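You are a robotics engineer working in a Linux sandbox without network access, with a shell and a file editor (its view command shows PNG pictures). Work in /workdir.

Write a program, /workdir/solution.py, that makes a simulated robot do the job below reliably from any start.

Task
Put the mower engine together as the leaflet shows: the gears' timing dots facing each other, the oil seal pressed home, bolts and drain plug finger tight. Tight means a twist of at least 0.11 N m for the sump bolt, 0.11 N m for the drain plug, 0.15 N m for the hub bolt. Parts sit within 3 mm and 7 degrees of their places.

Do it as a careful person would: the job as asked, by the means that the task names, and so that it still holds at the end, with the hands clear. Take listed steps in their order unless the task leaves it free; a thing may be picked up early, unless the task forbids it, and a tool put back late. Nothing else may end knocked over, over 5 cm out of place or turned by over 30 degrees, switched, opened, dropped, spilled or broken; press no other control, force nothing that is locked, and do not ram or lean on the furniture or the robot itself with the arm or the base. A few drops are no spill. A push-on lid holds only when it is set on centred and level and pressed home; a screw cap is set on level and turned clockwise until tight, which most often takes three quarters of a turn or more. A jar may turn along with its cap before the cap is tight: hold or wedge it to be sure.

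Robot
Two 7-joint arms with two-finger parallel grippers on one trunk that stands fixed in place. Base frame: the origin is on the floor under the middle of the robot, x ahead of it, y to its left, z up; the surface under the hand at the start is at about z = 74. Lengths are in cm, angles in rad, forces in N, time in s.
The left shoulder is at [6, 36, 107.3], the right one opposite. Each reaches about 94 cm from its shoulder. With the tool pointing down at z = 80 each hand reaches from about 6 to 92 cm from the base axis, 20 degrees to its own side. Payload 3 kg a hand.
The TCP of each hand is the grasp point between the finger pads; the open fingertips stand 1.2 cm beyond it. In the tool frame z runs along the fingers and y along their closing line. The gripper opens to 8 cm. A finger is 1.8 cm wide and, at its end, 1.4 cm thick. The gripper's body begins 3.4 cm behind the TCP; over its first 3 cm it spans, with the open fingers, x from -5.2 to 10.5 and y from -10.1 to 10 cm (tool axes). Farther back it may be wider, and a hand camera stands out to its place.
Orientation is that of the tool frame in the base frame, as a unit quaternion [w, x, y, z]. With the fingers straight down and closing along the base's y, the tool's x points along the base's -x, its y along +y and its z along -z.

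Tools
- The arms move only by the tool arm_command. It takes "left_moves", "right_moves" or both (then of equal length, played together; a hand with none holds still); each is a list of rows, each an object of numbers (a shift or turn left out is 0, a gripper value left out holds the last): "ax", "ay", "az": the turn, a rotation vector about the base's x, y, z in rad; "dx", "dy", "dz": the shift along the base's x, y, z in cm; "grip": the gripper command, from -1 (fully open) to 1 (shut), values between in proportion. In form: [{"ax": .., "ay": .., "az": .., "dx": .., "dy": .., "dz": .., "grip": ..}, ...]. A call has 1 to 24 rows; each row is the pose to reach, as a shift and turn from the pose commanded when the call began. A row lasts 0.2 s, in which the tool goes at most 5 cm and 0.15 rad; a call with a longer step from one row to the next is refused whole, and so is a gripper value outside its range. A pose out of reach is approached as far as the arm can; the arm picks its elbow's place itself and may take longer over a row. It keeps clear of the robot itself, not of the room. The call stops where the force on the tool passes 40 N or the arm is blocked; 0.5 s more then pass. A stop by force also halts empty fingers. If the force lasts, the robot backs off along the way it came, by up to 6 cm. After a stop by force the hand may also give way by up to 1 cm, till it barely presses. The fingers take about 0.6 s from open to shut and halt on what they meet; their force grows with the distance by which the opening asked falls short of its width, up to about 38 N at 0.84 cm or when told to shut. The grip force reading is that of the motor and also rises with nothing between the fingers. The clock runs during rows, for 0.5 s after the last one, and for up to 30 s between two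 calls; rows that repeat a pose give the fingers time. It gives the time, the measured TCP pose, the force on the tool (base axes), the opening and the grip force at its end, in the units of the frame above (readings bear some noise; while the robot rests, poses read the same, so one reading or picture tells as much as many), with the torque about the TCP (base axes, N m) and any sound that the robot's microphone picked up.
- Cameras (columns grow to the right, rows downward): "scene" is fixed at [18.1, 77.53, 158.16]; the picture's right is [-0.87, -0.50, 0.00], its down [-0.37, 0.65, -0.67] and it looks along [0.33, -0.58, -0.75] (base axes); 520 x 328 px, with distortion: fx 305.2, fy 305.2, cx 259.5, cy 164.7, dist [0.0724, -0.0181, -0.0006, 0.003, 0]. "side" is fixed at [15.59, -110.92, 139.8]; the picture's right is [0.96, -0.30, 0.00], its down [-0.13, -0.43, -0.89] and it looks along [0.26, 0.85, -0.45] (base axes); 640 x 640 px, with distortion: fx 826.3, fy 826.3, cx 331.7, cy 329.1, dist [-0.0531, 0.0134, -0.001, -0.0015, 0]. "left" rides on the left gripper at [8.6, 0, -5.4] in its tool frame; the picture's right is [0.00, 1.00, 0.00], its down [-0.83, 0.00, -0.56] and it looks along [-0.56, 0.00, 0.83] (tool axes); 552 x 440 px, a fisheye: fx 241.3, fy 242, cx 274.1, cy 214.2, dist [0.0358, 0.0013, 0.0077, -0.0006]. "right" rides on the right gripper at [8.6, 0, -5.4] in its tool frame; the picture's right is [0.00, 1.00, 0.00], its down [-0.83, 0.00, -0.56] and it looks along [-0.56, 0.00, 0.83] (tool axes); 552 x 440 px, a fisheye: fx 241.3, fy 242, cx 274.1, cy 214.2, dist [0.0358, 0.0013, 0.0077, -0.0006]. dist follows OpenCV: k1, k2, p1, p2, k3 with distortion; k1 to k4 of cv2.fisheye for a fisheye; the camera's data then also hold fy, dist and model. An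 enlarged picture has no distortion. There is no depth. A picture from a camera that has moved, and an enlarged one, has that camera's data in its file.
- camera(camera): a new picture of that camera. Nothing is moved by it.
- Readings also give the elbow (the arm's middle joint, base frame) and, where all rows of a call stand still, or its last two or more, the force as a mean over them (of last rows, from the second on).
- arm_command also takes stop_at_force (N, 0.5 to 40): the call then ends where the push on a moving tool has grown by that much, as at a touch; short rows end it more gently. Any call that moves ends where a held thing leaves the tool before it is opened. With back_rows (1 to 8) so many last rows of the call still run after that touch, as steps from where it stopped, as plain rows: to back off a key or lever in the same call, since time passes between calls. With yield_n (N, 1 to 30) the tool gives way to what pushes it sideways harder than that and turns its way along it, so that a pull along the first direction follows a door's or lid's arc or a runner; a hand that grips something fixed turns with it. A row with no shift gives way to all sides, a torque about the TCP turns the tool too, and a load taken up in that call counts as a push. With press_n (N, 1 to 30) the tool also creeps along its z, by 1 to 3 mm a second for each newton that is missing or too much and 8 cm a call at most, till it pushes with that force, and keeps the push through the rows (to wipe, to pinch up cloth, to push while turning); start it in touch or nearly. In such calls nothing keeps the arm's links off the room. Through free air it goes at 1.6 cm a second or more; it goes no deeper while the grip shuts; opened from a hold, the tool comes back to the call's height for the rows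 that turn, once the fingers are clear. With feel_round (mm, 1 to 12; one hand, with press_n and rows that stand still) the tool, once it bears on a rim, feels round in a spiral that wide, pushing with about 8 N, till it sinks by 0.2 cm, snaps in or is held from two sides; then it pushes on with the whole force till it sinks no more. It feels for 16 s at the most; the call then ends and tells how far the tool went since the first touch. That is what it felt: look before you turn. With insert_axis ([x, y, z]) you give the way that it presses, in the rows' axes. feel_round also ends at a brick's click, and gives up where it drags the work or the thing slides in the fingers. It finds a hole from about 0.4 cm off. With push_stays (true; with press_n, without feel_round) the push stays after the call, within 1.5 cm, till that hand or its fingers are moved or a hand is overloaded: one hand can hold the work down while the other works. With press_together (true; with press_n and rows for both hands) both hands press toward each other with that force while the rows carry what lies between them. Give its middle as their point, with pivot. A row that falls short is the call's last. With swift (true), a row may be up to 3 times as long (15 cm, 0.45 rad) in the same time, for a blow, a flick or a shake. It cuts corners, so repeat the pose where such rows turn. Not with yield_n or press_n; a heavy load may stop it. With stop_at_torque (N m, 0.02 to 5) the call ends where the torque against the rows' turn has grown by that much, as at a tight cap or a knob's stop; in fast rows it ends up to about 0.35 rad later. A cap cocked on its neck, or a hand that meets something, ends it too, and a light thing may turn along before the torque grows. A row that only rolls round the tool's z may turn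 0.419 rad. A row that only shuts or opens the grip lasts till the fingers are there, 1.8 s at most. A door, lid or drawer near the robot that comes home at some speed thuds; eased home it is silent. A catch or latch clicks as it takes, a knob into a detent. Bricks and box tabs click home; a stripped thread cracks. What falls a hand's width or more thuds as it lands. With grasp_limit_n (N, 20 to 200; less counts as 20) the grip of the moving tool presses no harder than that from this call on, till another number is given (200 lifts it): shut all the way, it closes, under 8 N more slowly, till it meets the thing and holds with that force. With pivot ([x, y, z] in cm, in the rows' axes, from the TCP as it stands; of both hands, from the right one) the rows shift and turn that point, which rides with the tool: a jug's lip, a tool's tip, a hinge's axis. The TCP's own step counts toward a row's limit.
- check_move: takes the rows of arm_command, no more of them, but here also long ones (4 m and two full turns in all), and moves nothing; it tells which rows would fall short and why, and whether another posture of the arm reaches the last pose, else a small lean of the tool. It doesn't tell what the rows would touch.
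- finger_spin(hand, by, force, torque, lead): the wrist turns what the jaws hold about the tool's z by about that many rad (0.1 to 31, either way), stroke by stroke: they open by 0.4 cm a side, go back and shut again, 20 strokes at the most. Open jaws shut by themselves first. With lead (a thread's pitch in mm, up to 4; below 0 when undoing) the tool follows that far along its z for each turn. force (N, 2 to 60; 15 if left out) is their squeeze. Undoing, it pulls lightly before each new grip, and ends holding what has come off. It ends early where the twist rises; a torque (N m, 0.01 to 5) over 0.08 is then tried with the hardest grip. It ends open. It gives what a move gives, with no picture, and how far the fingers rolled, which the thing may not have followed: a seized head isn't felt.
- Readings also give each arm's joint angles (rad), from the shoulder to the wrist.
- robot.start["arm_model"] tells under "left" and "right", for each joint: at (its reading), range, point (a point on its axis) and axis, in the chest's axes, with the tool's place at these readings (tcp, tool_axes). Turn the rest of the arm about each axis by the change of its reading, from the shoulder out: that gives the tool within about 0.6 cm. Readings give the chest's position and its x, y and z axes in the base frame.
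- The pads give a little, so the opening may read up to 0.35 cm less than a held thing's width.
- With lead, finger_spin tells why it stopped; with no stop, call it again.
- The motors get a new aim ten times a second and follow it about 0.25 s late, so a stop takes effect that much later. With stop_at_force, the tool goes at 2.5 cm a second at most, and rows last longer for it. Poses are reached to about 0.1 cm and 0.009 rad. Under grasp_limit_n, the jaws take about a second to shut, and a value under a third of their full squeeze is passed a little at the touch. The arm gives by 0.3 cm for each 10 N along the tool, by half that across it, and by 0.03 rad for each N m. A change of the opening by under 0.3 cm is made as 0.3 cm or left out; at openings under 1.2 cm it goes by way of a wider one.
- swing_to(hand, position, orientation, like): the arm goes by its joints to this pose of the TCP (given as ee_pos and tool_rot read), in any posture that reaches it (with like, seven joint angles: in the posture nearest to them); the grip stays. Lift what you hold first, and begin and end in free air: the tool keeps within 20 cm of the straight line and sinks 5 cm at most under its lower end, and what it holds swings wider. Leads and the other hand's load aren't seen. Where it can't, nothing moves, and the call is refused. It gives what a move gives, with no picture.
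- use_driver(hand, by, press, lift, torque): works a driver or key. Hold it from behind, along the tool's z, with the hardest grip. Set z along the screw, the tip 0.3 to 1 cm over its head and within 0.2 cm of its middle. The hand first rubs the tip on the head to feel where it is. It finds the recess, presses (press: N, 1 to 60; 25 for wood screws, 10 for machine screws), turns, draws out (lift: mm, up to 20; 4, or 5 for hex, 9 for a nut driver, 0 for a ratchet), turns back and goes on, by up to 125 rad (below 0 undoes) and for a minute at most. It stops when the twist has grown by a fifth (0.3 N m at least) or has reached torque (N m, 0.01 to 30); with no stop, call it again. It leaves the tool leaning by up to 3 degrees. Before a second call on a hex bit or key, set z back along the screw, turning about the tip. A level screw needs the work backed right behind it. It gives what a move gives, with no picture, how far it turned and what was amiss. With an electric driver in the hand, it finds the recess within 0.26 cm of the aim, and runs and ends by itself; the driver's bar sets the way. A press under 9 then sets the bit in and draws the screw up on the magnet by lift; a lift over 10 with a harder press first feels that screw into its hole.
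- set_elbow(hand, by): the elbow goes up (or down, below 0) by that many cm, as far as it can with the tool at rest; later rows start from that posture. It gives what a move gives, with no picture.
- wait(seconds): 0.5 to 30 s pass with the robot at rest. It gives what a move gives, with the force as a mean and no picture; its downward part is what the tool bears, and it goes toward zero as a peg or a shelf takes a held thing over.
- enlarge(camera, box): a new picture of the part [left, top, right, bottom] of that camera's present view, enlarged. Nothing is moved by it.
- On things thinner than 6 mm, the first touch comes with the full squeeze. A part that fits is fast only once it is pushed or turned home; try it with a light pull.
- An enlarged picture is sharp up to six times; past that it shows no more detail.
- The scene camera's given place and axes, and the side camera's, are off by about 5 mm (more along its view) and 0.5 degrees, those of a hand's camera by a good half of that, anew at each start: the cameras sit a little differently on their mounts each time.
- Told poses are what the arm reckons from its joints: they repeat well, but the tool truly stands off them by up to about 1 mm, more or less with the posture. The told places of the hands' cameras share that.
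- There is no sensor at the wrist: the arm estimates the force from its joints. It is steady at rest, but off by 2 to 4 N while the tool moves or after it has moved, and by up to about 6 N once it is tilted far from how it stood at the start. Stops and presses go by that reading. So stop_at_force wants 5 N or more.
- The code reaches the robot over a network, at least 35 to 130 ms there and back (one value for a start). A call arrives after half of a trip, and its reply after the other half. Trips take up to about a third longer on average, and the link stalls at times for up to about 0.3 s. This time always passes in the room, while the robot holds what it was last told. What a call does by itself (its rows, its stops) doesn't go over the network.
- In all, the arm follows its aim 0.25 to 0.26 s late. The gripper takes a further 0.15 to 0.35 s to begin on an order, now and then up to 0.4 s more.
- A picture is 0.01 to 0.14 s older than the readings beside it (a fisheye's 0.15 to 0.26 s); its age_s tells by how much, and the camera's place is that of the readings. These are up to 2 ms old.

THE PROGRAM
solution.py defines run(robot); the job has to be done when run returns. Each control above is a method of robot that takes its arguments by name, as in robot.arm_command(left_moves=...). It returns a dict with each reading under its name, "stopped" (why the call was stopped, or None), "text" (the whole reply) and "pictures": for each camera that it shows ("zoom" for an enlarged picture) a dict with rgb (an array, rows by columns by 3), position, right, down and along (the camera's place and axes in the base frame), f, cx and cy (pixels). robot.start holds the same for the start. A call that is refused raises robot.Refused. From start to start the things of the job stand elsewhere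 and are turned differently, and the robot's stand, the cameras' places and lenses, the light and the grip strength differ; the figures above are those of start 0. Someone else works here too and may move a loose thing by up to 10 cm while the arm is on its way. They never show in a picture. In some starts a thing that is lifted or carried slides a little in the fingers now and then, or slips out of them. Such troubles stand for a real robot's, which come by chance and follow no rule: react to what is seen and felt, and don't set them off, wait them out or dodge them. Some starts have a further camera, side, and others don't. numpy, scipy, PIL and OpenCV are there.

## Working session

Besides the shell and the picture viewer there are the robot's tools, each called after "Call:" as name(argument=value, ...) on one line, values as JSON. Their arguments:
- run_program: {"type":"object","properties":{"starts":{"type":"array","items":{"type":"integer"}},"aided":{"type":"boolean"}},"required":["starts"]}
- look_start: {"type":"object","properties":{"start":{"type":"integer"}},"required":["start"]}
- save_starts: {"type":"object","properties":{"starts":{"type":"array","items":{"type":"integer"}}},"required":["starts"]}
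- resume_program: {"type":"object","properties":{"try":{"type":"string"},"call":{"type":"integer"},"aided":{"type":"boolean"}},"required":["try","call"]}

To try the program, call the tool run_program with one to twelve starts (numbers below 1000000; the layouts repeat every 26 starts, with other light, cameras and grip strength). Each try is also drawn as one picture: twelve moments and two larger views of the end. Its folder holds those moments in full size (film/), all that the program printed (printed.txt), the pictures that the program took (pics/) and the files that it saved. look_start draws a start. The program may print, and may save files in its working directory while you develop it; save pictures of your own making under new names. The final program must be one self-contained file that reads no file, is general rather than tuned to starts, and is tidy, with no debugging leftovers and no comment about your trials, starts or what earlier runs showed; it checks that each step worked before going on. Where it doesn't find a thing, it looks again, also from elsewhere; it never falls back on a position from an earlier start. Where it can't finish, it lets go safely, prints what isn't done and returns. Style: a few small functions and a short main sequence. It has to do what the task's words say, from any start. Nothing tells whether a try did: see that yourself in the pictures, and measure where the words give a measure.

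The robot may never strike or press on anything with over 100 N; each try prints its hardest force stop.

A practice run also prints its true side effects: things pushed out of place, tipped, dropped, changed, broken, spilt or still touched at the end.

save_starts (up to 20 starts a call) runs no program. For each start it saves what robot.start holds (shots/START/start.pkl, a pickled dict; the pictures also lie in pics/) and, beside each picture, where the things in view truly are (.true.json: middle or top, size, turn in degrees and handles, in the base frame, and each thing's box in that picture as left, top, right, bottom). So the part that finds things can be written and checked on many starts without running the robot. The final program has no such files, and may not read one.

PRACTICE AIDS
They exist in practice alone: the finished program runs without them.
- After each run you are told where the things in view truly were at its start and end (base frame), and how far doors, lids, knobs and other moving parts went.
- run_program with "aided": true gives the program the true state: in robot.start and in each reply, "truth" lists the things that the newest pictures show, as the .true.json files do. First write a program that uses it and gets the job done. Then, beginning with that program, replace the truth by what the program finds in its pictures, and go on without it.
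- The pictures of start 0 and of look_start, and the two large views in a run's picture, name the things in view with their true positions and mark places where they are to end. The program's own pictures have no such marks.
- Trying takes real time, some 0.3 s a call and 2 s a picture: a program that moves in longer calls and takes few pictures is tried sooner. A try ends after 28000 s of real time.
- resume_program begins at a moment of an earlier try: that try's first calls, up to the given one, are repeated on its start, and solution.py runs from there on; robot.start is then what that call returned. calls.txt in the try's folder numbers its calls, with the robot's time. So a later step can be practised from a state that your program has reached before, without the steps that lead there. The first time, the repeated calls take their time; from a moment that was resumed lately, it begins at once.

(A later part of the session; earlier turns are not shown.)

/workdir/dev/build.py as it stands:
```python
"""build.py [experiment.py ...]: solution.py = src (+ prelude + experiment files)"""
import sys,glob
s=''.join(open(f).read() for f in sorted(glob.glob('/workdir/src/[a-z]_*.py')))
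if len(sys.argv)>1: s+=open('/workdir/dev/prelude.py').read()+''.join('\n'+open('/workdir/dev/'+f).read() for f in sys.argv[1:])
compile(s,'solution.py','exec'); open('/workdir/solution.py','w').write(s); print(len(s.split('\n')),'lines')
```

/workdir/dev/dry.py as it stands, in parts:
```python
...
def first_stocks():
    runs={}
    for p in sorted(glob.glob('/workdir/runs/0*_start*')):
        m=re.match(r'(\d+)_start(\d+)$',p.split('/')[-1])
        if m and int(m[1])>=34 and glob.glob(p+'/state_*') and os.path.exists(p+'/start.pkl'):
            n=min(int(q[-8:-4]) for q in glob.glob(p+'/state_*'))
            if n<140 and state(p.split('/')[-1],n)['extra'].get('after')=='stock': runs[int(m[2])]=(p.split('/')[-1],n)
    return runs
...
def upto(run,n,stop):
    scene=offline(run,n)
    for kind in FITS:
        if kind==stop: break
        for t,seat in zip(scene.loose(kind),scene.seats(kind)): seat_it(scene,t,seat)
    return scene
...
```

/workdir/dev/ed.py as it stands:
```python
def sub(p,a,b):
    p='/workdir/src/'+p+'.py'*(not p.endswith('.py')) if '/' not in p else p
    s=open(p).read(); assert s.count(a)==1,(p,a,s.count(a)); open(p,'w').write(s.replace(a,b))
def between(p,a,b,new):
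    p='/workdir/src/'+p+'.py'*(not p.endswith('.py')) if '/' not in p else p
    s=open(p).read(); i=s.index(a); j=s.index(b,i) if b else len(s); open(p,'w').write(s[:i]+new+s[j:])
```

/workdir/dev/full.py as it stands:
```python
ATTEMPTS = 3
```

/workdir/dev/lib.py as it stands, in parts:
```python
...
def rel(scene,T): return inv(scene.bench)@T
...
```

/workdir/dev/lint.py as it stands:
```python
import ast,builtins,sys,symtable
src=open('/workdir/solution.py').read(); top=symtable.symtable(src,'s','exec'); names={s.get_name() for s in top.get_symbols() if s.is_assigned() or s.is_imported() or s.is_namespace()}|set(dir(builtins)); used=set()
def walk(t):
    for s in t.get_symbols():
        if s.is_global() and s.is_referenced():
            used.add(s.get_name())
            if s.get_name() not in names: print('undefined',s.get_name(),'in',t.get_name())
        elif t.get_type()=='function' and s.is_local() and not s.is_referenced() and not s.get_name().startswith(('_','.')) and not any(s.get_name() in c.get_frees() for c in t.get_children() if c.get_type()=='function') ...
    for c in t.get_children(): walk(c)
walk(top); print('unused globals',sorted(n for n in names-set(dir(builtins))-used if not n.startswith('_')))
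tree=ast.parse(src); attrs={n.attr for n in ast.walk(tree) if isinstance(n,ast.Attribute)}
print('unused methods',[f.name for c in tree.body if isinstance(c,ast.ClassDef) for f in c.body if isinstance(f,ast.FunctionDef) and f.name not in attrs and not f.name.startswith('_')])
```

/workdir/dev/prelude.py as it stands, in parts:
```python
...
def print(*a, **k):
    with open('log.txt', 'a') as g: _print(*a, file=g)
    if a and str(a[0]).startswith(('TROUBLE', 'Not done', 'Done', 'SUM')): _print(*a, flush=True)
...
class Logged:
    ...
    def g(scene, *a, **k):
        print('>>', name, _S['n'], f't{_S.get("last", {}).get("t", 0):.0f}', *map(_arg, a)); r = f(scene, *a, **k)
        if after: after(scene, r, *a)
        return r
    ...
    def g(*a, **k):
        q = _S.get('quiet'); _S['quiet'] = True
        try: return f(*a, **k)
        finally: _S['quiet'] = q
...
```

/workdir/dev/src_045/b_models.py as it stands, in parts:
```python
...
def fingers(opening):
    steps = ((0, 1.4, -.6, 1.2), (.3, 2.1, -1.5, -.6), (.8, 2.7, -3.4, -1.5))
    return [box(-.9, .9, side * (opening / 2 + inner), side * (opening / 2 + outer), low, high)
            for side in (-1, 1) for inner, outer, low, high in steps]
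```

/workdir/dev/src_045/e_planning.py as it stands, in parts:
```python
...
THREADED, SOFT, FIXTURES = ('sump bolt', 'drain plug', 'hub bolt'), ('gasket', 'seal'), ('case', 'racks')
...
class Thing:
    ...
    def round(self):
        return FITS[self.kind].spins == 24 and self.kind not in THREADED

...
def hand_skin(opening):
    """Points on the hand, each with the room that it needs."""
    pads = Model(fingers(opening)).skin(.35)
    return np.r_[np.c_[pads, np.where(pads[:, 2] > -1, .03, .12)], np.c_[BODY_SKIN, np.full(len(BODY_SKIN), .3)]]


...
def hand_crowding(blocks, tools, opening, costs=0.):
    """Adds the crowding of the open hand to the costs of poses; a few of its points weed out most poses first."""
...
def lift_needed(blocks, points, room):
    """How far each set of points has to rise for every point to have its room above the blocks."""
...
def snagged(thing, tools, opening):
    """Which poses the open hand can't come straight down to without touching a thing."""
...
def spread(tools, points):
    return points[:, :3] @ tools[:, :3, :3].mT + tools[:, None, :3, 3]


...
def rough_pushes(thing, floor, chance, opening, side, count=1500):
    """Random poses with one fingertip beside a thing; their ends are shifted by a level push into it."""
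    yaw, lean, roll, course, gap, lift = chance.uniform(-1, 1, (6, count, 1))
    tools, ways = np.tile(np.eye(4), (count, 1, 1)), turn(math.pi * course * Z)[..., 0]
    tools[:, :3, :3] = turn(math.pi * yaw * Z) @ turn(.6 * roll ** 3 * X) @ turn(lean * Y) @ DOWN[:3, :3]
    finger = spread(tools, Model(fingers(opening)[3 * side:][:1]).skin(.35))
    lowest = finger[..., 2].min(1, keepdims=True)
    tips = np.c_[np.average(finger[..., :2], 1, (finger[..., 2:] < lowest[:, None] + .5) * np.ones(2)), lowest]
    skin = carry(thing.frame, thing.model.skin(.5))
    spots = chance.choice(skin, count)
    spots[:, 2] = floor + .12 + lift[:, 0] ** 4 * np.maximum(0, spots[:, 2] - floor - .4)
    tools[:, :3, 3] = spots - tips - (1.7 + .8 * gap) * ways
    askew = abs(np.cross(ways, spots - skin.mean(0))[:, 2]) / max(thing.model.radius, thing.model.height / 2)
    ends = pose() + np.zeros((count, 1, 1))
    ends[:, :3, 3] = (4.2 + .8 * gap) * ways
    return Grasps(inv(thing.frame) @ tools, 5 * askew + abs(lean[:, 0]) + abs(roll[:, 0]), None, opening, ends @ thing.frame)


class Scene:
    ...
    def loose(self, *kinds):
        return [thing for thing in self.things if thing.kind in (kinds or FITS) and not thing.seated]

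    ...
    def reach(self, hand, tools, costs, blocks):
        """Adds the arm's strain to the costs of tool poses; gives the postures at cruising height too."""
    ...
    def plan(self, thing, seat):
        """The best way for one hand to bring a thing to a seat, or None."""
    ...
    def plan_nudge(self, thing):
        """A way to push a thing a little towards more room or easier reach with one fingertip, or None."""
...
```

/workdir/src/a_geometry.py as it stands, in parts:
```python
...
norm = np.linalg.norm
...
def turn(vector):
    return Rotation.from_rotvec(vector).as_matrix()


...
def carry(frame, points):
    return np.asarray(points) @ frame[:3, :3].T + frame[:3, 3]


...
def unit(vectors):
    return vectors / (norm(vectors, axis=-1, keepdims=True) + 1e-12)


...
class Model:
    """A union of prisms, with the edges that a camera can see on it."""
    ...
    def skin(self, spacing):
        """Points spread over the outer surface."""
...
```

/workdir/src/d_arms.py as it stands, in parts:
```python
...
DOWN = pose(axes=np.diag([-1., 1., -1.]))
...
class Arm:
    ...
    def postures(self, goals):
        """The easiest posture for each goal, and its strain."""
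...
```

View /tmp/m.png

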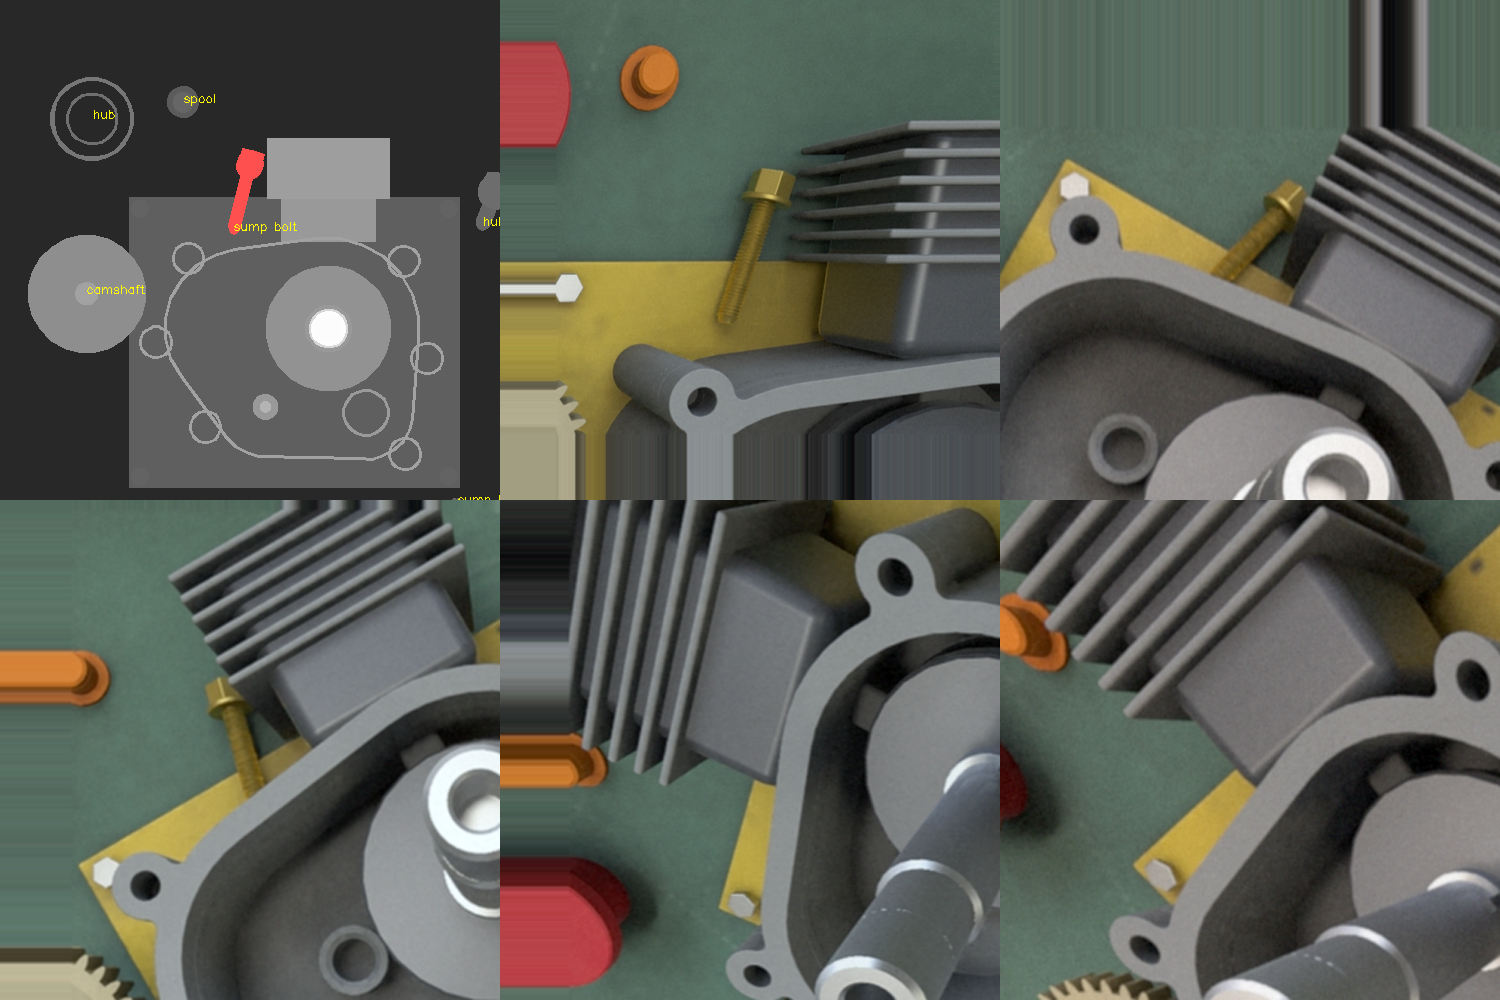

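```bash
cd /workdir && cat > dev/t_drag.py <<'EOF'
from dry import *
run,n=first_stocks()[7]
for stop in ('crank gear','sump bolt'):
    scene=upto(run,n,stop); t=min(scene.loose('sump bolt'),key=lambda t:norm(rel(scene,t.frame)[:2,3]-(6.3,6.1)))
    scene.things=[o for o in scene.things if o.seated or o.kind in FIXTURES+('leaflet',) or o is t]
    blocks=scene.blocks(t); rng=np.random.default_rng(0); skin=carry(t.frame,t.model.skin(.2)); N=3000
    for opening,side in ((0,0),(7.9,0),(7.9,1)):
        free=0; good=[]
        for r in range(12):
            yaw,lean,roll=rng.uniform(-1,1,(3,N,1)); tools=np.tile(np.eye(4),(N,1,1))
            tools[:,:3,:3]=turn(math.pi*yaw*Z)@turn(.8*roll*X)@turn(1.3*lean*Y)@DOWN[:3,:3]
            finger=spread(tools,Model(fingers(opening)[3*side:][:1]).skin(.35)); low=finger[np.arange(N),finger[...,2].argmin(1)]
            head=carry(t.frame,rng.uniform(3.8,5.1,N)[:,None]*Z)+.7*Z
            tools[:,:3,3]=head-low+rng.uniform(-.3,.3,(N,3))*(1,1,0)
            c=hand_crowding(blocks,tools,opening); free+=np.isfinite(c).sum()
            for h in scene.hands:
                k=np.flatnonzero(np.isfinite(c))
                if len(k):
                    cost,_=scene.reach(h,tools[k],c[k],blocks); low_ok=np.isfinite(h.arm.postures(tools[k])[1])
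                    good+=[(round(float(cost[j]),1),h.name,tools[k[j],:3,2].round(2),tools[k[j],:3,1].round(2)) for j in np.flatnonzero(low_ok)]
        good.sort(key=lambda g:g[0]); print(stop,opening,side,'free',free,'reachable',len(good),good[:3],flush=True)
EOF
echo "ATTEMPTS = 5" > dev/full.py; python3 dev/build.py full.py; python3 dev/lint.py | tail; nohup nice dev/r dev/t_drag.py > /tmp/drag.txt 2>&1 &
sleep 100; cat /tmp/drag.txt
```

```text
2409 lines
unused readings in restore
unused r in _done
unused r in _stock
unused a in _stock
unused hand in lambda
unused a in lambda
unused scene in lambda
unused a in lambda
unused globals ['restore']
unused methods []
crank gear 0 0 free 72 reachable 0 []
crank gear 7.9 0 free 202 reachable 7 [(1.3, 'left', array([ 0.14, -0.63, -0.76]), array([ 0.16, -0.74,  0.65])), (1.3, 'left', array([ 0.07, -0.68, -0.73]), array([ 0.01, -0.73,  0.68])), (1.3, 'left', array([ 0.31, -0.57, -0.76]), array([ 0.36, -0.68,  0.65]))]
crank gear 7.9 1 free 125 reachable 15 [(1.1, 'left', array([-0.06, -0.66, -0.75]), array([ 0.06,  0.74, -0.67])), (1.3, 'left', array([-0.12, -0.71, -0.69]), array([-0.11,  0.7 , -0.7 ])), (1.4, 'left', array([ 0.02, -0.72, -0.7 ]), array([-0.  ,  0.7 , -0.72]))]
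sump bolt 0 0 free 70 reachable 0 []
sump bolt 7.9 0 free 192 reachable 3 [(1.6, 'left', array([ 0.14, -0.63, -0.76]), array([ 0.16, -0.74,  0.65])), (2.4, 'left', array([ 0.31, -0.57, -0.76]), array([ 0.36, -0.68,  0.65])), (4.1, 'left', array([ 0.24, -0.59, -0.77]), array([ 0.24, -0.74,  0.63]))]
```

```bash
cd /workdir && cat /tmp/drag.txt | tail -1 | cut -c1-200; cat > /tmp/e3.py <<'EOF'
from ed import *
sub('e_planning','''    tools[:, :3, :3] = turn(math.pi * yaw * Z) @ turn(.6 * roll ** 3 * X) @ turn(lean * Y) @ DOWN[:3, :3]
''','''    roll, lean = ((2 * side - 1) * (.38 + .5 * roll), lean ** 3) if opening else (.6 * roll ** 3, lean)
    tools[:, :3, :3] = turn(math.pi * yaw * Z) @ turn(roll * X) @ turn(lean * Y) @ DOWN[:3, :3]
''')
EOF
dev/r /tmp/e3.py; cat > /tmp/t7.py <<'EOF'
from dry import *
run,n=first_stocks()[7]; scene=upto(run,n,'sump bolt'); t=min(scene.loose('sump bolt'),key=lambda t:norm(rel(scene,t.frame)[:2,3]-(6.3,6.1)))
scene.things=[o for o in scene.things if o.seated or o.kind in FIXTURES+('leaflet',) or o is t]
for side in (0,1):
    p=rough_pushes(t,scene.level,scene.chance,7.5,side,300); T=t.frame@p.tools; print(side,'lowest',np.percentile(spread(T,hand_skin(7.5))[...,2].min(1)-scene.level,[10,50,90]))
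f=t.frame
for k in range(3):
    t0=time.time(); plan=scene.plan_nudge(t)
    print(plan and (plan.cost,plan.hand.name,plan.opening,(rel(scene,t.frame@plan.grasp)[:3,1:]).round(2).T.tolist(),unit((plan.seat-t.frame)[:3,3]).round(2)),time.time()-t0,flush=True)
EOF
dev/r /tmp/t7.py
```

```text
sump bolt 7.9 1 free 84 reachable 0 []
0 lowest [-6.54  -3.164  0.12 ]
1 lowest [-6.25  -3.273  0.12 ]
None 8.628173828125
None 8.676598310470581
None 8.317901849746704
```

```bash
cd /workdir && sed -i 's/((2 \* side - 1) \* (.38/((1 - 2 * side) * (.38/' src/e_planning.py && dev/r /tmp/t7.py
```

```text
0 lowest [-0.734  0.124  0.433]
1 lowest [-0.781  0.122  0.355]
None 8.41849970817566
None 8.411789655685425
None 8.329968690872192
```

```bash
cd /workdir && cat > /tmp/t7b.py <<'EOF'
from dry import *
run,n=first_stocks()[7]; scene=upto(run,n,'sump bolt'); t=min(scene.loose('sump bolt'),key=lambda t:norm(rel(scene,t.frame)[:2,3]-(6.3,6.1)))
scene.things=[o for o in scene.things if o.seated or o.kind in FIXTURES+('leaflet',) or o is t]; blocks=scene.blocks(t)
core=scene.chance.choice(carry(t.frame,t.model.skin(.5)),40); core+=.25*unit(t.middle-core)
for side in (0,1):
  for rep in range(5):
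    p=rough_pushes(t,scene.level,scene.chance,7.5,side,12000); T=t.frame@p.tools; ways=(p.ends-t.frame)[:,:3,3]
    c=hand_crowding(blocks,T,7.5); k=np.flatnonzero(np.isfinite(c)); n1=len(k)
    k=k[~snagged(t,T[k],7.5)]; n2=len(k)
    for share in (1,.66,.33):
        if len(k): k=k[lift_needed(blocks,core+3.3*share*unit(ways[k])[:,None],np.zeros(40))<.25]
    n3=len(k)
    for share in (1,.66,.33):
        if len(k): k=k[np.isfinite(hand_crowding(blocks,(t.frame+share*(p.ends[k]-t.frame))@p.tools[k],7.5))]
    n4=len(k); out=[]
    for h in scene.hands:
        if len(k):
            cost,_=scene.reach(h,T[k],p.cost[k],blocks); out+=[(h.name,round(cost[j],1),unit(ways[k[j]]).round(2)[:2].tolist(),T[k[j],:3,2].round(2).tolist()) for j in range(len(k)) if cost[j]<np.inf]
    print(side,n1,n2,n3,n4,out[:3],flush=True)
EOF
dev/r /tmp/t7b.py
```

```text
0 19 11 0 0 []
0 23 18 0 0 []
0 28 16 0 0 []
0 14 9 0 0 []
0 22 13 0 0 []
1 31 17 0 0 []
1 21 14 0 0 []
1 21 14 0 0 []
1 30 22 0 0 []
1 34 21 1 0 []
```

```bash
cd /workdir && cat > /tmp/e4.py <<'EOF'
from ed import *
sub('e_planning','''    roll, lean = ((1 - 2 * side) * (.38 + .5 * roll), lean ** 3) if opening else (.6 * roll ** 3, lean)
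    tools[:, :3, :3] = turn(math.pi * yaw * Z) @ turn(roll * X) @ turn(lean * Y) @ DOWN[:3, :3]
''','''    tools[:, :3, :3] = turn(math.pi * yaw * Z) @ turn(.6 * roll ** 3 * X) @ turn(lean * Y) @ DOWN[:3, :3]
''')
EOF
dev/r /tmp/e4.py; python3 dev/build.py full.py; pgrep -fa python | head
```

```text
2409 lines
```

Call:
run_program(starts=[8,10,11,28,29,30,38], aided=true)

```text
start 8: the program ran to its end; ended at 2561 s after 1272 calls; force stops 0; side effects: none; picture: runs/046_start8/film.png
truly, at the start (base frame, cm): crank gear middle [75.9, 34.8, 75.1], turned 110.0 degrees; camshaft middle [67.2, 48.7, 78.0], turned 44.0 degrees; governor gear middle [70.8, -9.5, 75.1], turned -179.0 degrees; governor spool middle [50.2, 15.7, 74.7], turned 139.0 degrees; oil strainer middle [53.3, -18.1, 75.5], turned -119.0 degrees; thrust washer middle [44.5, -23.5, 75.5], turned -90.0 degrees; dowel pin middle [42.9, 7.7, 75.2], turned -79.0 degrees; dowel pin middle [45.3, -42.2, 75.2], turned -15.0 degrees; sump gasket middle [66.1, -28.8, 75.3], turned -90.0 degrees; sump cover middle [49.6, 29.6, 76.6], turned -81.0 degrees; drive pulley middle [74.2, 14.4, 74.9], turned -166.0 degrees; drive hub middle [64.6, 18.9, 75.6], turned 38.0 degrees; oil seal middle [72.8, 1.7, 74.4], turned -101.0 degrees; sump bolt middle [58.6, -45.0, 74.6], turned -18.0 degrees; sump bolt middle [51.7, -43.8, 74.6], turned -99.0 degrees; sump bolt middle [42.5, -12.7, 74.6], turned -170.0 degrees
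truly, at the end (base frame, cm): crank gear middle [58.0, -2.2, 82.1], turned -90.0 degrees; camshaft middle [58.0, 3.2, 80.4], turned -89.0 degrees; governor gear middle [53.0, 1.9, 82.1], turned 86.0 degrees; governor spool middle [53.0, 1.9, 83.8], turned 124.0 degrees; oil strainer middle [52.6, -4.6, 81.3], turned -132.0 degrees; thrust washer middle [58.0, -2.2, 83.3], turned -8.0 degrees; dowel pin middle [57.1, 8.9, 82.0], turned -153.0 degrees; dowel pin middle [56.1, -8.5, 82.0], turned -105.0 degrees; sump gasket middle [56.4, 0.2, 82.1], turned -90.0 degrees; sump cover middle [56.4, 0.2, 84.8], turned -90.0 degrees; drive pulley middle [58.0, -2.2, 88.8], turned 105.0 degrees; drive hub middle [58.0, -2.2, 91.3], turned 143.0 degrees; oil seal middle [58.0, -2.2, 87.3], turned 160.0 degrees; sump bolt middle [50.0, -7.1, 83.6], turned -89.0 degrees; sump bolt middle [51.7, 5.7, 83.6], turned 85.0 degrees; sump bolt middle [62.5, 6.8, 83.6], turned 24.0 degrees
Done: the engine is together.
SUM t2561 1272 calls cpu 187 []

start 10: the program ran to its end; ended at 2844 s after 1328 calls; force stops 0; side effects: none; picture: runs/046_start10/film.png
truly, at the start (base frame, cm): crank gear middle [54.3, -5.5, 75.1], turned 174.0 degrees; camshaft middle [63.3, 17.2, 78.0], turned 8.0 degrees; governor gear middle [61.0, 1.2, 75.1], turned 141.0 degrees; governor spool middle [44.9, -8.5, 74.7], turned -34.0 degrees; oil strainer middle [47.4, -50.0, 75.5], turned 164.0 degrees; thrust washer middle [44.5, -43.5, 75.5], turned -90.0 degrees; dowel pin middle [49.7, -66.2, 75.2], turned -173.0 degrees; dowel pin middle [45.8, -34.5, 75.2], turned -162.0 degrees; sump gasket middle [66.1, -48.8, 75.3], turned -90.0 degrees; sump cover middle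 [47.8, 11.3, 76.6], turned -92.0 degrees; drive pulley middle [83.5, 7.8, 74.9], turned 67.0 degrees; drive hub middle [73.2, -1.9, 75.6], turned -125.0 degrees; oil seal middle [40.2, -17.8, 74.4], turned -158.0 degrees; sump bolt middle [41.1, -25.0, 74.6], turned -119.0 degrees; sump bolt middle [51.1, -39.2, 74.6], turned -83.0 degrees; sump bolt middle [69.6, -33.5, 74.6], turned 38.0 degrees
truly, at the end (base frame, cm): crank gear middle [58.0, -22.2, 82.1], turned -90.0 degrees; camshaft middle [58.0, -16.8, 80.4], turned -89.0 degrees; governor gear middle [53.0, -18.2, 82.1], turned -94.0 degrees; governor spool middle [53.0, -18.1, 83.8], turned 87.0 degrees; oil strainer middle [52.6, -24.6, 81.3], turned -107.0 degrees; thrust washer middle [58.0, -22.2, 83.3], turned 120.0 degrees; dowel pin middle [56.1, -28.5, 82.0], turned -127.0 degrees; dowel pin middle [57.1, -11.1, 82.0], turned 45.0 degrees; sump gasket middle [56.3, -19.8, 82.1], turned -90.0 degrees; sump cover middle [56.4, -19.8, 84.8], turned -90.0 degrees; drive pulley middle [58.0, -22.2, 88.8], turned 67.0 degrees; drive hub middle [58.0, -22.2, 91.3], turned -35.0 degrees; oil seal middle [58.0, -22.2, 87.3], turned 123.0 degrees; sump bolt middle [50.0, -27.1, 83.6], turned -93.0 degrees; sump bolt middle [62.5, -13.2, 83.6], turned 9.0 degrees; sump bolt middle [62.3, -27.0, 83.6], turned -53.0 degrees
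Done: the engine is together.
SUM t2844 1328 calls cpu 210 []

start 11: the program ran to its end; ended at 2923 s after 1414 calls; force stops 0; side effects: none; picture: runs/046_start11/film.png
truly, at the start (base frame, cm): crank gear middle [85.1, 34.0, 75.1], turned 25.0 degrees; camshaft middle [73.9, 22.3, 78.0], turned 100.0 degrees; governor gear middle [68.9, 12.4, 75.1], turned 104.0 degrees; governor spool middle [36.9, 15.3, 74.7], turned 5.0 degrees; oil strainer middle [63.3, -8.5, 75.5], turned 50.0 degrees; thrust washer middle [39.5, -18.5, 75.5], turned -90.0 degrees; dowel pin middle [43.5, -42.3, 75.2], turned -12.0 degrees; dowel pin middle [59.3, -38.6, 75.2], turned -67.0 degrees; sump gasket middle [61.1, -23.8, 75.3], turned -90.0 degrees; sump cover middle [48.0, 34.8, 76.6], turned -92.0 degrees; drive pulley middle [57.1, 50.1, 74.9], turned -178.0 degrees; drive hub middle [68.8, 43.6, 75.6], turned 162.0 degrees; oil seal middle [40.7, 9.6, 74.4], turned -117.0 degrees; sump bolt middle [37.7, -40.5, 74.6], turned -175.0 degrees; sump bolt middle [42.1, 12.3, 75.0], turned 108.0 degrees; sump bolt middle [42.9, -9.7, 74.6], turned -38.0 degrees
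truly, at the end (base frame, cm): crank gear middle [53.0, 2.8, 82.1], turned -91.0 degrees; camshaft middle [53.0, 8.2, 80.4], turned -89.0 degrees; governor gear middle [48.0, 6.8, 82.1], turned -138.0 degrees; governor spool middle [48.0, 6.8, 83.8], turned 139.0 degrees; thrust washer middle [53.0, 2.8, 83.3], turned 150.0 degrees; dowel pin middle [51.1, -3.5, 82.0], turned -50.0 degrees; dowel pin middle [52.1, 13.9, 82.0], turned 111.0 degrees; sump gasket middle [51.3, 5.2, 82.1], turned -90.0 degrees; sump cover middle [51.4, 5.2, 84.8], turned -90.0 degrees; drive pulley middle [53.0, 2.8, 88.8], turned 152.0 degrees; drive hub middle [53.0, 2.8, 91.3], turned -16.0 degrees; oil seal middle [53.0, 2.8, 87.3], turned 69.0 degrees; sump bolt middle [57.3, -2.0, 83.6], turned -60.0 degrees; sump bolt middle [46.7, 10.7, 83.6], turned 59.0 degrees; sump bolt middle [45.0, -2.1, 83.6], turned -112.0 degrees; sump bolt middle [57.5, 11.8, 83.6], turned -9.0 degrees
Done: the engine is together.
SUM t2923 1414 calls cpu 337 ['the strainer is not in sight.', 'the seal slipped out.']

start 28: the program ran to its end; ended at 2599 s after 1250 calls; force stops 0; side effects: none; picture: runs/046_start28/film.png
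truly, at the start (base frame, cm): crank gear middle [77.2, 36.3, 75.1], turned -41.0 degrees; camshaft middle [67.0, 34.6, 78.0], turned 89.0 degrees; governor gear middle [43.3, 15.1, 75.1], turned 91.0 degrees; governor spool middle [76.8, 7.2, 74.7], turned 136.0 degrees; oil strainer middle [61.8, -38.6, 75.5], turned -74.0 degrees; thrust washer middle [44.5, -13.5, 75.5], turned -90.0 degrees; dowel pin middle [41.8, 0.2, 75.2], turned -157.0 degrees; dowel pin middle [60.1, -32.8, 75.2], turned 67.0 degrees; sump gasket middle [66.1, -18.8, 75.3], turned -90.0 degrees; sump cover middle [50.3, 33.7, 76.6], turned -99.0 degrees; drive pulley middle [78.5, 53.5, 74.9], turned -170.0 degrees; drive hub middle [66.9, 25.8, 75.6], turned -176.0 degrees; oil seal middle [71.8, 16.8, 74.4], turned -129.0 degrees; sump bolt middle [53.5, -5.2, 74.6], turned -175.0 degrees; sump bolt middle [73.6, 13.4, 75.0], turned -63.0 degrees; sump bolt middle [50.2, -9.7, 74.6], turned 120.0 degrees
truly, at the end (base frame, cm): crank gear middle [58.0, 7.8, 82.1], turned -91.0 degrees; camshaft middle [58.0, 13.2, 80.4], turned -89.0 degrees; governor gear middle [53.0, 11.9, 82.1], turned 64.0 degrees; governor spool middle [53.0, 11.9, 83.8], turned -89.0 degrees; oil strainer middle [52.6, 5.4, 81.3], turned 151.0 degrees; thrust washer middle [58.0, 7.8, 83.3], turned -20.0 degrees; dowel pin middle [57.1, 18.9, 82.0], turned -38.0 degrees; dowel pin middle [56.0, 1.5, 82.0], turned 111.0 degrees; sump gasket middle [56.4, 10.2, 82.1], turned -90.0 degrees; sump cover middle [56.4, 10.2, 84.8], turned -90.0 degrees; drive pulley middle [58.0, 7.8, 88.8], turned 40.0 degrees; drive hub middle [58.0, 7.8, 91.3], turned -161.0 degrees; oil seal middle [58.0, 7.8, 87.3], turned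 179.0 degrees; sump bolt middle [62.5, 16.8, 83.6], turned 4.0 degrees; sump bolt middle [51.7, 15.7, 83.6], turned 103.0 degrees; sump bolt middle [62.3, 3.0, 83.6], turned -60.0 degrees
Done: the engine is together.
SUM t2599 1250 calls cpu 211 []

start 29: the program ran to its end; ended at 2633 s after 1268 calls; force stops 0; side effects: none; picture: runs/046_start29/film.png
truly, at the start (base frame, cm): crank gear middle [80.4, 20.2, 75.1], turned -5.0 degrees; camshaft middle [75.0, 50.4, 78.0], turned 93.0 degrees; governor gear middle [73.8, 22.2, 75.1], turned -147.0 degrees; governor spool middle [41.7, 33.7, 74.7], turned 100.0 degrees; oil strainer middle [55.5, -2.5, 75.5], turned 83.0 degrees; thrust washer middle [44.5, -3.5, 75.5], turned -90.0 degrees; dowel pin middle [40.0, -6.6, 75.2], turned 166.0 degrees; dowel pin middle [52.1, -27.8, 75.2], turned 109.0 degrees; sump gasket middle [66.1, -8.8, 75.3], turned -90.0 degrees; sump cover middle [49.8, 53.9, 76.6], turned -91.0 degrees; drive pulley middle [86.9, 59.3, 74.9], turned 107.0 degrees; drive hub middle [61.0, 33.9, 75.6], turned -29.0 degrees; oil seal middle [44.9, -21.1, 74.4], turned -169.0 degrees; sump bolt middle [52.9, 5.4, 74.6], turned -51.0 degrees; sump bolt middle [42.6, 17.1, 74.6], turned -154.0 degrees; sump bolt middle [47.8, 6.7, 74.7], turned 119.0 degrees
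truly, at the end (base frame, cm): crank gear middle [58.0, 17.8, 82.1], turned -90.0 degrees; camshaft middle [58.0, 23.2, 80.4], turned -89.0 degrees; governor gear middle [53.0, 21.8, 82.1], turned 42.0 degrees; governor spool middle [53.0, 21.9, 83.8], turned -79.0 degrees; oil strainer middle [52.6, 15.4, 81.3], turned -51.0 degrees; thrust washer middle [58.0, 17.8, 83.3], turned 105.0 degrees; dowel pin middle [56.1, 11.5, 82.0], turned 93.0 degrees; dowel pin middle [57.1, 28.9, 82.0], turned 159.0 degrees; sump gasket middle [56.4, 20.2, 82.1], turned -90.0 degrees; sump cover middle [56.4, 20.2, 84.8], turned -90.0 degrees; drive pulley middle [58.0, 17.8, 88.8], turned -103.0 degrees; drive hub middle [58.0, 17.8, 91.3], turned -149.0 degrees; oil seal middle [58.0, 17.8, 87.3], turned -19.0 degrees; sump bolt middle [51.7, 25.7, 83.6], turned 143.0 degrees; sump bolt middle [50.0, 12.9, 83.6], turned -113.0 degrees; sump bolt middle [62.5, 26.8, 83.6], turned 140.0 degrees
Done: the engine is together.
SUM t2633 1268 calls cpu 191 []

start 30: the program ran to its end; ended at 1265 s after 532 calls; force stops 0; side effects: none; picture: runs/046_start30/film.png
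truly, at the start (base frame, cm): crank gear middle [51.7, 44.7, 75.1], turned 78.0 degrees; camshaft middle [72.6, 33.1, 78.0], turned -28.0 degrees; governor gear middle [33.3, 17.6, 75.1], turned 79.0 degrees; governor spool middle [40.0, 9.3, 74.7], turned -10.0 degrees; oil strainer middle [28.6, -17.6, 75.5], turned 60.0 degrees; thrust washer middle [29.5, -28.5, 75.5], turned -90.0 degrees; dowel pin middle [33.7, -18.7, 75.2], turned 170.0 degrees; dowel pin middle [37.3, -15.5, 75.8], turned -116.0 degrees; sump gasket middle [51.1, -33.8, 75.3], turned -90.0 degrees; sump cover middle [34.3, 31.9, 76.6], turned -8.0 degrees; drive pulley middle [64.6, 20.1, 74.9], turned 157.0 degrees; drive hub middle [30.4, 2.2, 75.6], turned -145.0 degrees; oil seal middle [58.9, -20.6, 74.4], turned 91.0 degrees; sump bolt middle [34.4, -24.1, 74.6], turned -105.0 degrees; sump bolt middle [32.6, -46.5, 74.6], turned -157.0 degrees; sump bolt middle [52.9, -16.7, 74.6], turned 108.0 degrees
truly, at the end (base frame, cm): crank gear middle [43.0, -7.2, 82.1], turned -90.0 degrees; camshaft middle [43.0, -1.8, 80.4], turned -90.0 degrees; governor gear middle [33.3, 17.6, 75.1], turned 79.0 degrees; oil strainer middle [43.5, 10.1, 75.5], turned -34.0 degrees; thrust washer middle [29.5, -28.5, 75.5], turned -90.0 degrees; dowel pin middle [33.7, -18.7, 75.2], turned 170.0 degrees; dowel pin middle [37.3, -15.5, 75.8], turned -116.0 degrees; sump gasket middle [51.1, -33.8, 75.3], turned -90.0 degrees; sump cover middle [34.3, 31.9, 76.6], turned -8.0 degrees; drive pulley middle [64.6, 20.1, 74.9], turned 157.0 degrees; drive hub middle [30.4, 2.2, 75.6], turned -145.0 degrees; oil seal middle [58.9, -20.6, 74.4], turned 91.0 degrees; sump bolt middle [34.4, -24.1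, 74.6], turned -105.0 degrees; sump bolt middle [32.6, -46.5, 74.6], turned -157.0 degrees; sump bolt middle [52.9, -16.7, 74.6], turned 108.0 degrees; sump bolt middle [40.8, -27.2, 74.6], turned -106.0 degrees
Not done: strainer, governor gear, washer, spool, dowel, gasket, cover, sump bolt, drain plug, seal, pulley, hub, hub bolt (swing_to was refused: it found no way there; nothing moved).
SUM t1265 528 calls cpu 336 ['the dot on the crank gear does not face the other gear.', 'swing_to was refused: it found no way there; nothing moved.', 'swing_to was refused: it found no way there; nothing moved.', 'the strainer is not where it was.', 'swing_to was refused: it found no way there; nothing moved.', 'swing_to was refused: it found no way there; nothing moved.']

start 38: the program ran to its end; ended at 4091 s after 1775 calls; force stops 1, the hardest at 40 N; side effects: none; picture: runs/046_start38/film.png
truly, at the start (base frame, cm): crank gear middle [73.9, 17.9, 75.1], turned 36.0 degrees; camshaft middle [72.0, 34.0, 78.4], turned -140.0 degrees; governor gear middle [73.2, 57.4, 75.1], turned -92.0 degrees; governor spool middle [73.4, 46.0, 74.7], turned 30.0 degrees; oil strainer middle [45.8, -24.0, 75.5], turned -73.0 degrees; thrust washer middle [49.5, -18.5, 75.5], turned -90.0 degrees; dowel pin middle [49.7, 0.0, 75.2], turned 122.0 degrees; dowel pin middle [45.5, -19.8, 75.2], turned -107.0 degrees; sump gasket middle [71.1, -23.8, 75.3], turned -90.0 degrees; sump cover middle [53.2, 25.5, 76.6], turned -108.0 degrees; drive pulley middle [85.1, 42.8, 74.9], turned -53.0 degrees; drive hub middle [91.7, 33.4, 75.6], turned 155.0 degrees; oil seal middle [46.2, 9.9, 74.4], turned -52.0 degrees; sump bolt middle [48.4, -10.8, 74.6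], turned 85.0 degrees; sump bolt middle [77.7, -8.2, 74.7], turned -32.0 degrees; sump bolt middle [46.9, -40.7, 74.6], turned -153.0 degrees
truly, at the end (base frame, cm): crank gear middle [63.0, 2.8, 82.1], turned -91.0 degrees; camshaft middle [63.0, 8.2, 80.4], turned -89.0 degrees; governor gear middle [58.0, 6.8, 82.1], turned 154.0 degrees; oil strainer middle [57.6, 0.4, 81.3], turned 17.0 degrees; thrust washer middle [63.0, 2.8, 83.3], turned -35.0 degrees; dowel pin middle [61.1, -3.5, 82.0], turned 173.0 degrees; dowel pin middle [62.1, 13.9, 82.0], turned 164.0 degrees; sump gasket middle [61.3, 5.2, 82.1], turned -90.0 degrees; sump cover middle [61.4, 5.2, 84.8], turned -90.0 degrees; drive pulley middle [63.0, 2.8, 88.8], turned -38.0 degrees; drive hub middle [63.0, 2.8, 91.3], turned 94.0 degrees; oil seal middle [63.0, 2.9, 87.3], turned 40.0 degrees; sump bolt middle [67.5, 11.8, 83.6], turned 78.0 degrees; sump bolt middle [55.0, -2.1, 83.6], turned -80.0 degrees; sump bolt middle [67.3, -2.0, 83.6], turned -63.0 degrees; sump bolt middle [56.7, 10.7, 83.6], turned 104.0 degrees
Not done: hub bolt (no hand gets at the hub bolt).
SUM t4091 1775 calls cpu 1042 ['the dowel sits 0.3 cm too high.', 'the fingers did not get down to the sump bolt.', 'the fingers did not get down to the sump bolt.', 'the fingers did not get down to the sump bolt.', 'the sump bolt slipped out.', 'no hand gets at the hub bolt.', 'no hand gets at the hub bolt.', 'no hand gets at the hub bolt.', 'no hand gets at the hub bolt.', 'no hand gets at the hub bolt.']
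```

```bash
cd /workdir
grep -nE "^>>|^Trouble|REFUSED|REPLAN" runs/046_start30/log.txt | grep -v "gauge" | cut -c1-260 | head -60
```

```text
28:>> take_stock 37 t58 
94:>> install 82 t184 crank gear
95:>> approach 82 t184 crank gear@[8.7, 51.9, 1.0] left cost 5.4 w3.1 o4.0 to [0.0, 0.0, 7.8]/0
104:>> pick 90 t197 crank gear@[8.7, 51.9, 1.0] left cost 5.4 w3.1 o4.0 to [0.0, 0.0, 7.8]/0
108:>> insert 93 t202 left cost 5.4 w3.1 o4.0 to [0.0, 0.0, 7.8]/0
133:Trouble: the dot on the crank gear does not face the other gear.
134:>> withdraw 117 t262
137:>> take_stock 119 t264
179:>> install 160 t362 crank gear
189:>> install 167 t372 camshaft
190:>> approach 167 t372 camshaft@[29.6, 40.2, 4.0] left cost 1.8 w1.44 o2.34 to [-0.0, 5.4, 2.4]/0
198:>> pick 174 t386 camshaft@[29.6, 40.3, 3.9] left cost 1.8 w1.44 o2.34 to [-0.0, 5.4, 2.4]/0
202:>> insert 177 t391 left cost 1.8 w1.44 o2.34 to [-0.0, 5.4, 2.4]/0
225:>> install 197 t438 strainer
226:>> approach 197 t438 strainer@[-14.3, -10.4, 1.6] left cost 1.4 wNone o2.5 to [-0.0, 24.0, 0.0]/0
235:>> shift 206 t461 strainer@[-14.5, -10.4, 1.5] left cost 1.4 wNone o2.5 to [-0.0, 24.0, 0.0]/0
236:>> pick 206 t461 strainer@[-14.5, -10.4, 1.5] left cost 1.4 wNone o2.5 to [-0.0, 24.0, 0.0]/0
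240:>> set_down 209 t467   
260:>> approach 226 t509 strainer@[0.1, 24.1, 1.5] left cost 3.5 w2 o2.9 to [-5.4, -2.4, 6.0]/0
269:>> pick 235 t524 strainer@[0.1, 24.1, 1.6] left cost 3.5 w2 o2.9 to [-5.4, -2.4, 6.0]/0
273:>> insert 238 t530 left cost 3.5 w2 o2.9 to [-5.4, -2.4, 6.0]/0
282:   REFUSED swing_to {'hand': 'left', 'position': [30.620633792800234, -14.953067699319039, 87.44986002028958], 'orientation': [-0.13752872960475732, 0.8540153142887833, 0.3967780984570082, 0.3071006871994475], 'like': [1.3671733027215174, 0.535786521026844
283:Trouble: swing_to was refused: it found no way there; nothing moved.
284:>> withdraw 246 t558
285:>> set_down 246 t558   
300:>> take_stock 259 t589
331:>> install 297 t668 strainer
332:>> approach 297 t668 strainer@[-0.0, 24.0, 1.5] left cost 4.2 w2 o2.9 to [-5.4, -2.4, 6.0]/0
341:>> pick 305 t700 strainer@[-0.0, 24.1, 1.6] left cost 4.2 w2 o2.9 to [-5.4, -2.4, 6.0]/0
345:>> insert 308 t705 left cost 4.2 w2 o2.9 to [-5.4, -2.4, 6.0]/0
353:   REFUSED swing_to {'hand': 'left', 'position': [30.623726935855586, -14.946363203642179, 87.50224327003116], 'orientation': [-0.13576351982744642, 0.8563831585264361, 0.39399642755399106, 0.3048654909153223], 'like': [1.3660077571284717, 0.53129328676792
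354:Trouble: swing_to was refused: it found no way there; nothing moved.
355:>> withdraw 315 t733
356:>> set_down 315 t733   
371:>> take_stock 328 t765
415:>> install 371 t867 strainer
416:>> approach 371 t867 strainer@[-0.1, 23.9, 1.5] left cost 4.9 w2 o2.9 to [-5.4, -2.4, 6.0]/0
426:Trouble: the strainer is not where it was.
427:>> withdraw 380 t894
430:>> take_stock 382 t897
479:>> install 431 t1013 strainer
480:>> approach 431 t1013 strainer@[0.4, 17.3, 1.5] left cost 5.3 w2 o2.9 to [-5.4, -2.4, 6.0]/0
489:>> pick 439 t1028 strainer@[0.4, 17.3, 1.5] left cost 5.3 w2 o2.9 to [-5.4, -2.4, 6.0]/0
493:>> insert 442 t1033 left cost 5.3 w2 o2.9 to [-5.4, -2.4, 6.0]/0
500:   REFUSED swing_to {'hand': 'left', 'position': [29.96700152509022, -14.192904150217139, 87.41412283298499], 'orientation': [-0.1327843509877106, 0.8545453180085472, 0.4071249849404233, 0.2938874992913166], 'like': [1.359940699235372, 0.5046399436639935, 
501:Trouble: swing_to was refused: it found no way there; nothing moved.
502:>> withdraw 448 t1058
503:>> set_down 448 t1058   
518:>> take_stock 461 t1091
549:>> install 499 t1170 strainer
550:>> approach 499 t1170 strainer@[0.5, 17.3, 1.5] left cost 6.9 w2 o2.9 to [-5.4, -2.4, 6.0]/0
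559:>> pick 507 t1203 strainer@[0.4, 17.3, 1.5] left cost 6.9 w2 o2.9 to [-5.4, -2.4, 6.0]/0
563:>> insert 510 t1208 left cost 6.9 w2 o2.9 to [-5.4, -2.4, 6.0]/0
570:   REFUSED swing_to {'hand': 'left', 'position': [30.076794926148743, -14.275863697211047, 87.48428633320437], 'orientation': [-0.1365457357337804, 0.8496221346876826, 0.41461737756218714, 0.29595594355430827], 'like': [1.359441442924119, 0.513127607227465
571:Trouble: swing_to was refused: it found no way there; nothing moved.
573:>> withdraw 516 t1235
574:>> set_down 516 t1235   
```

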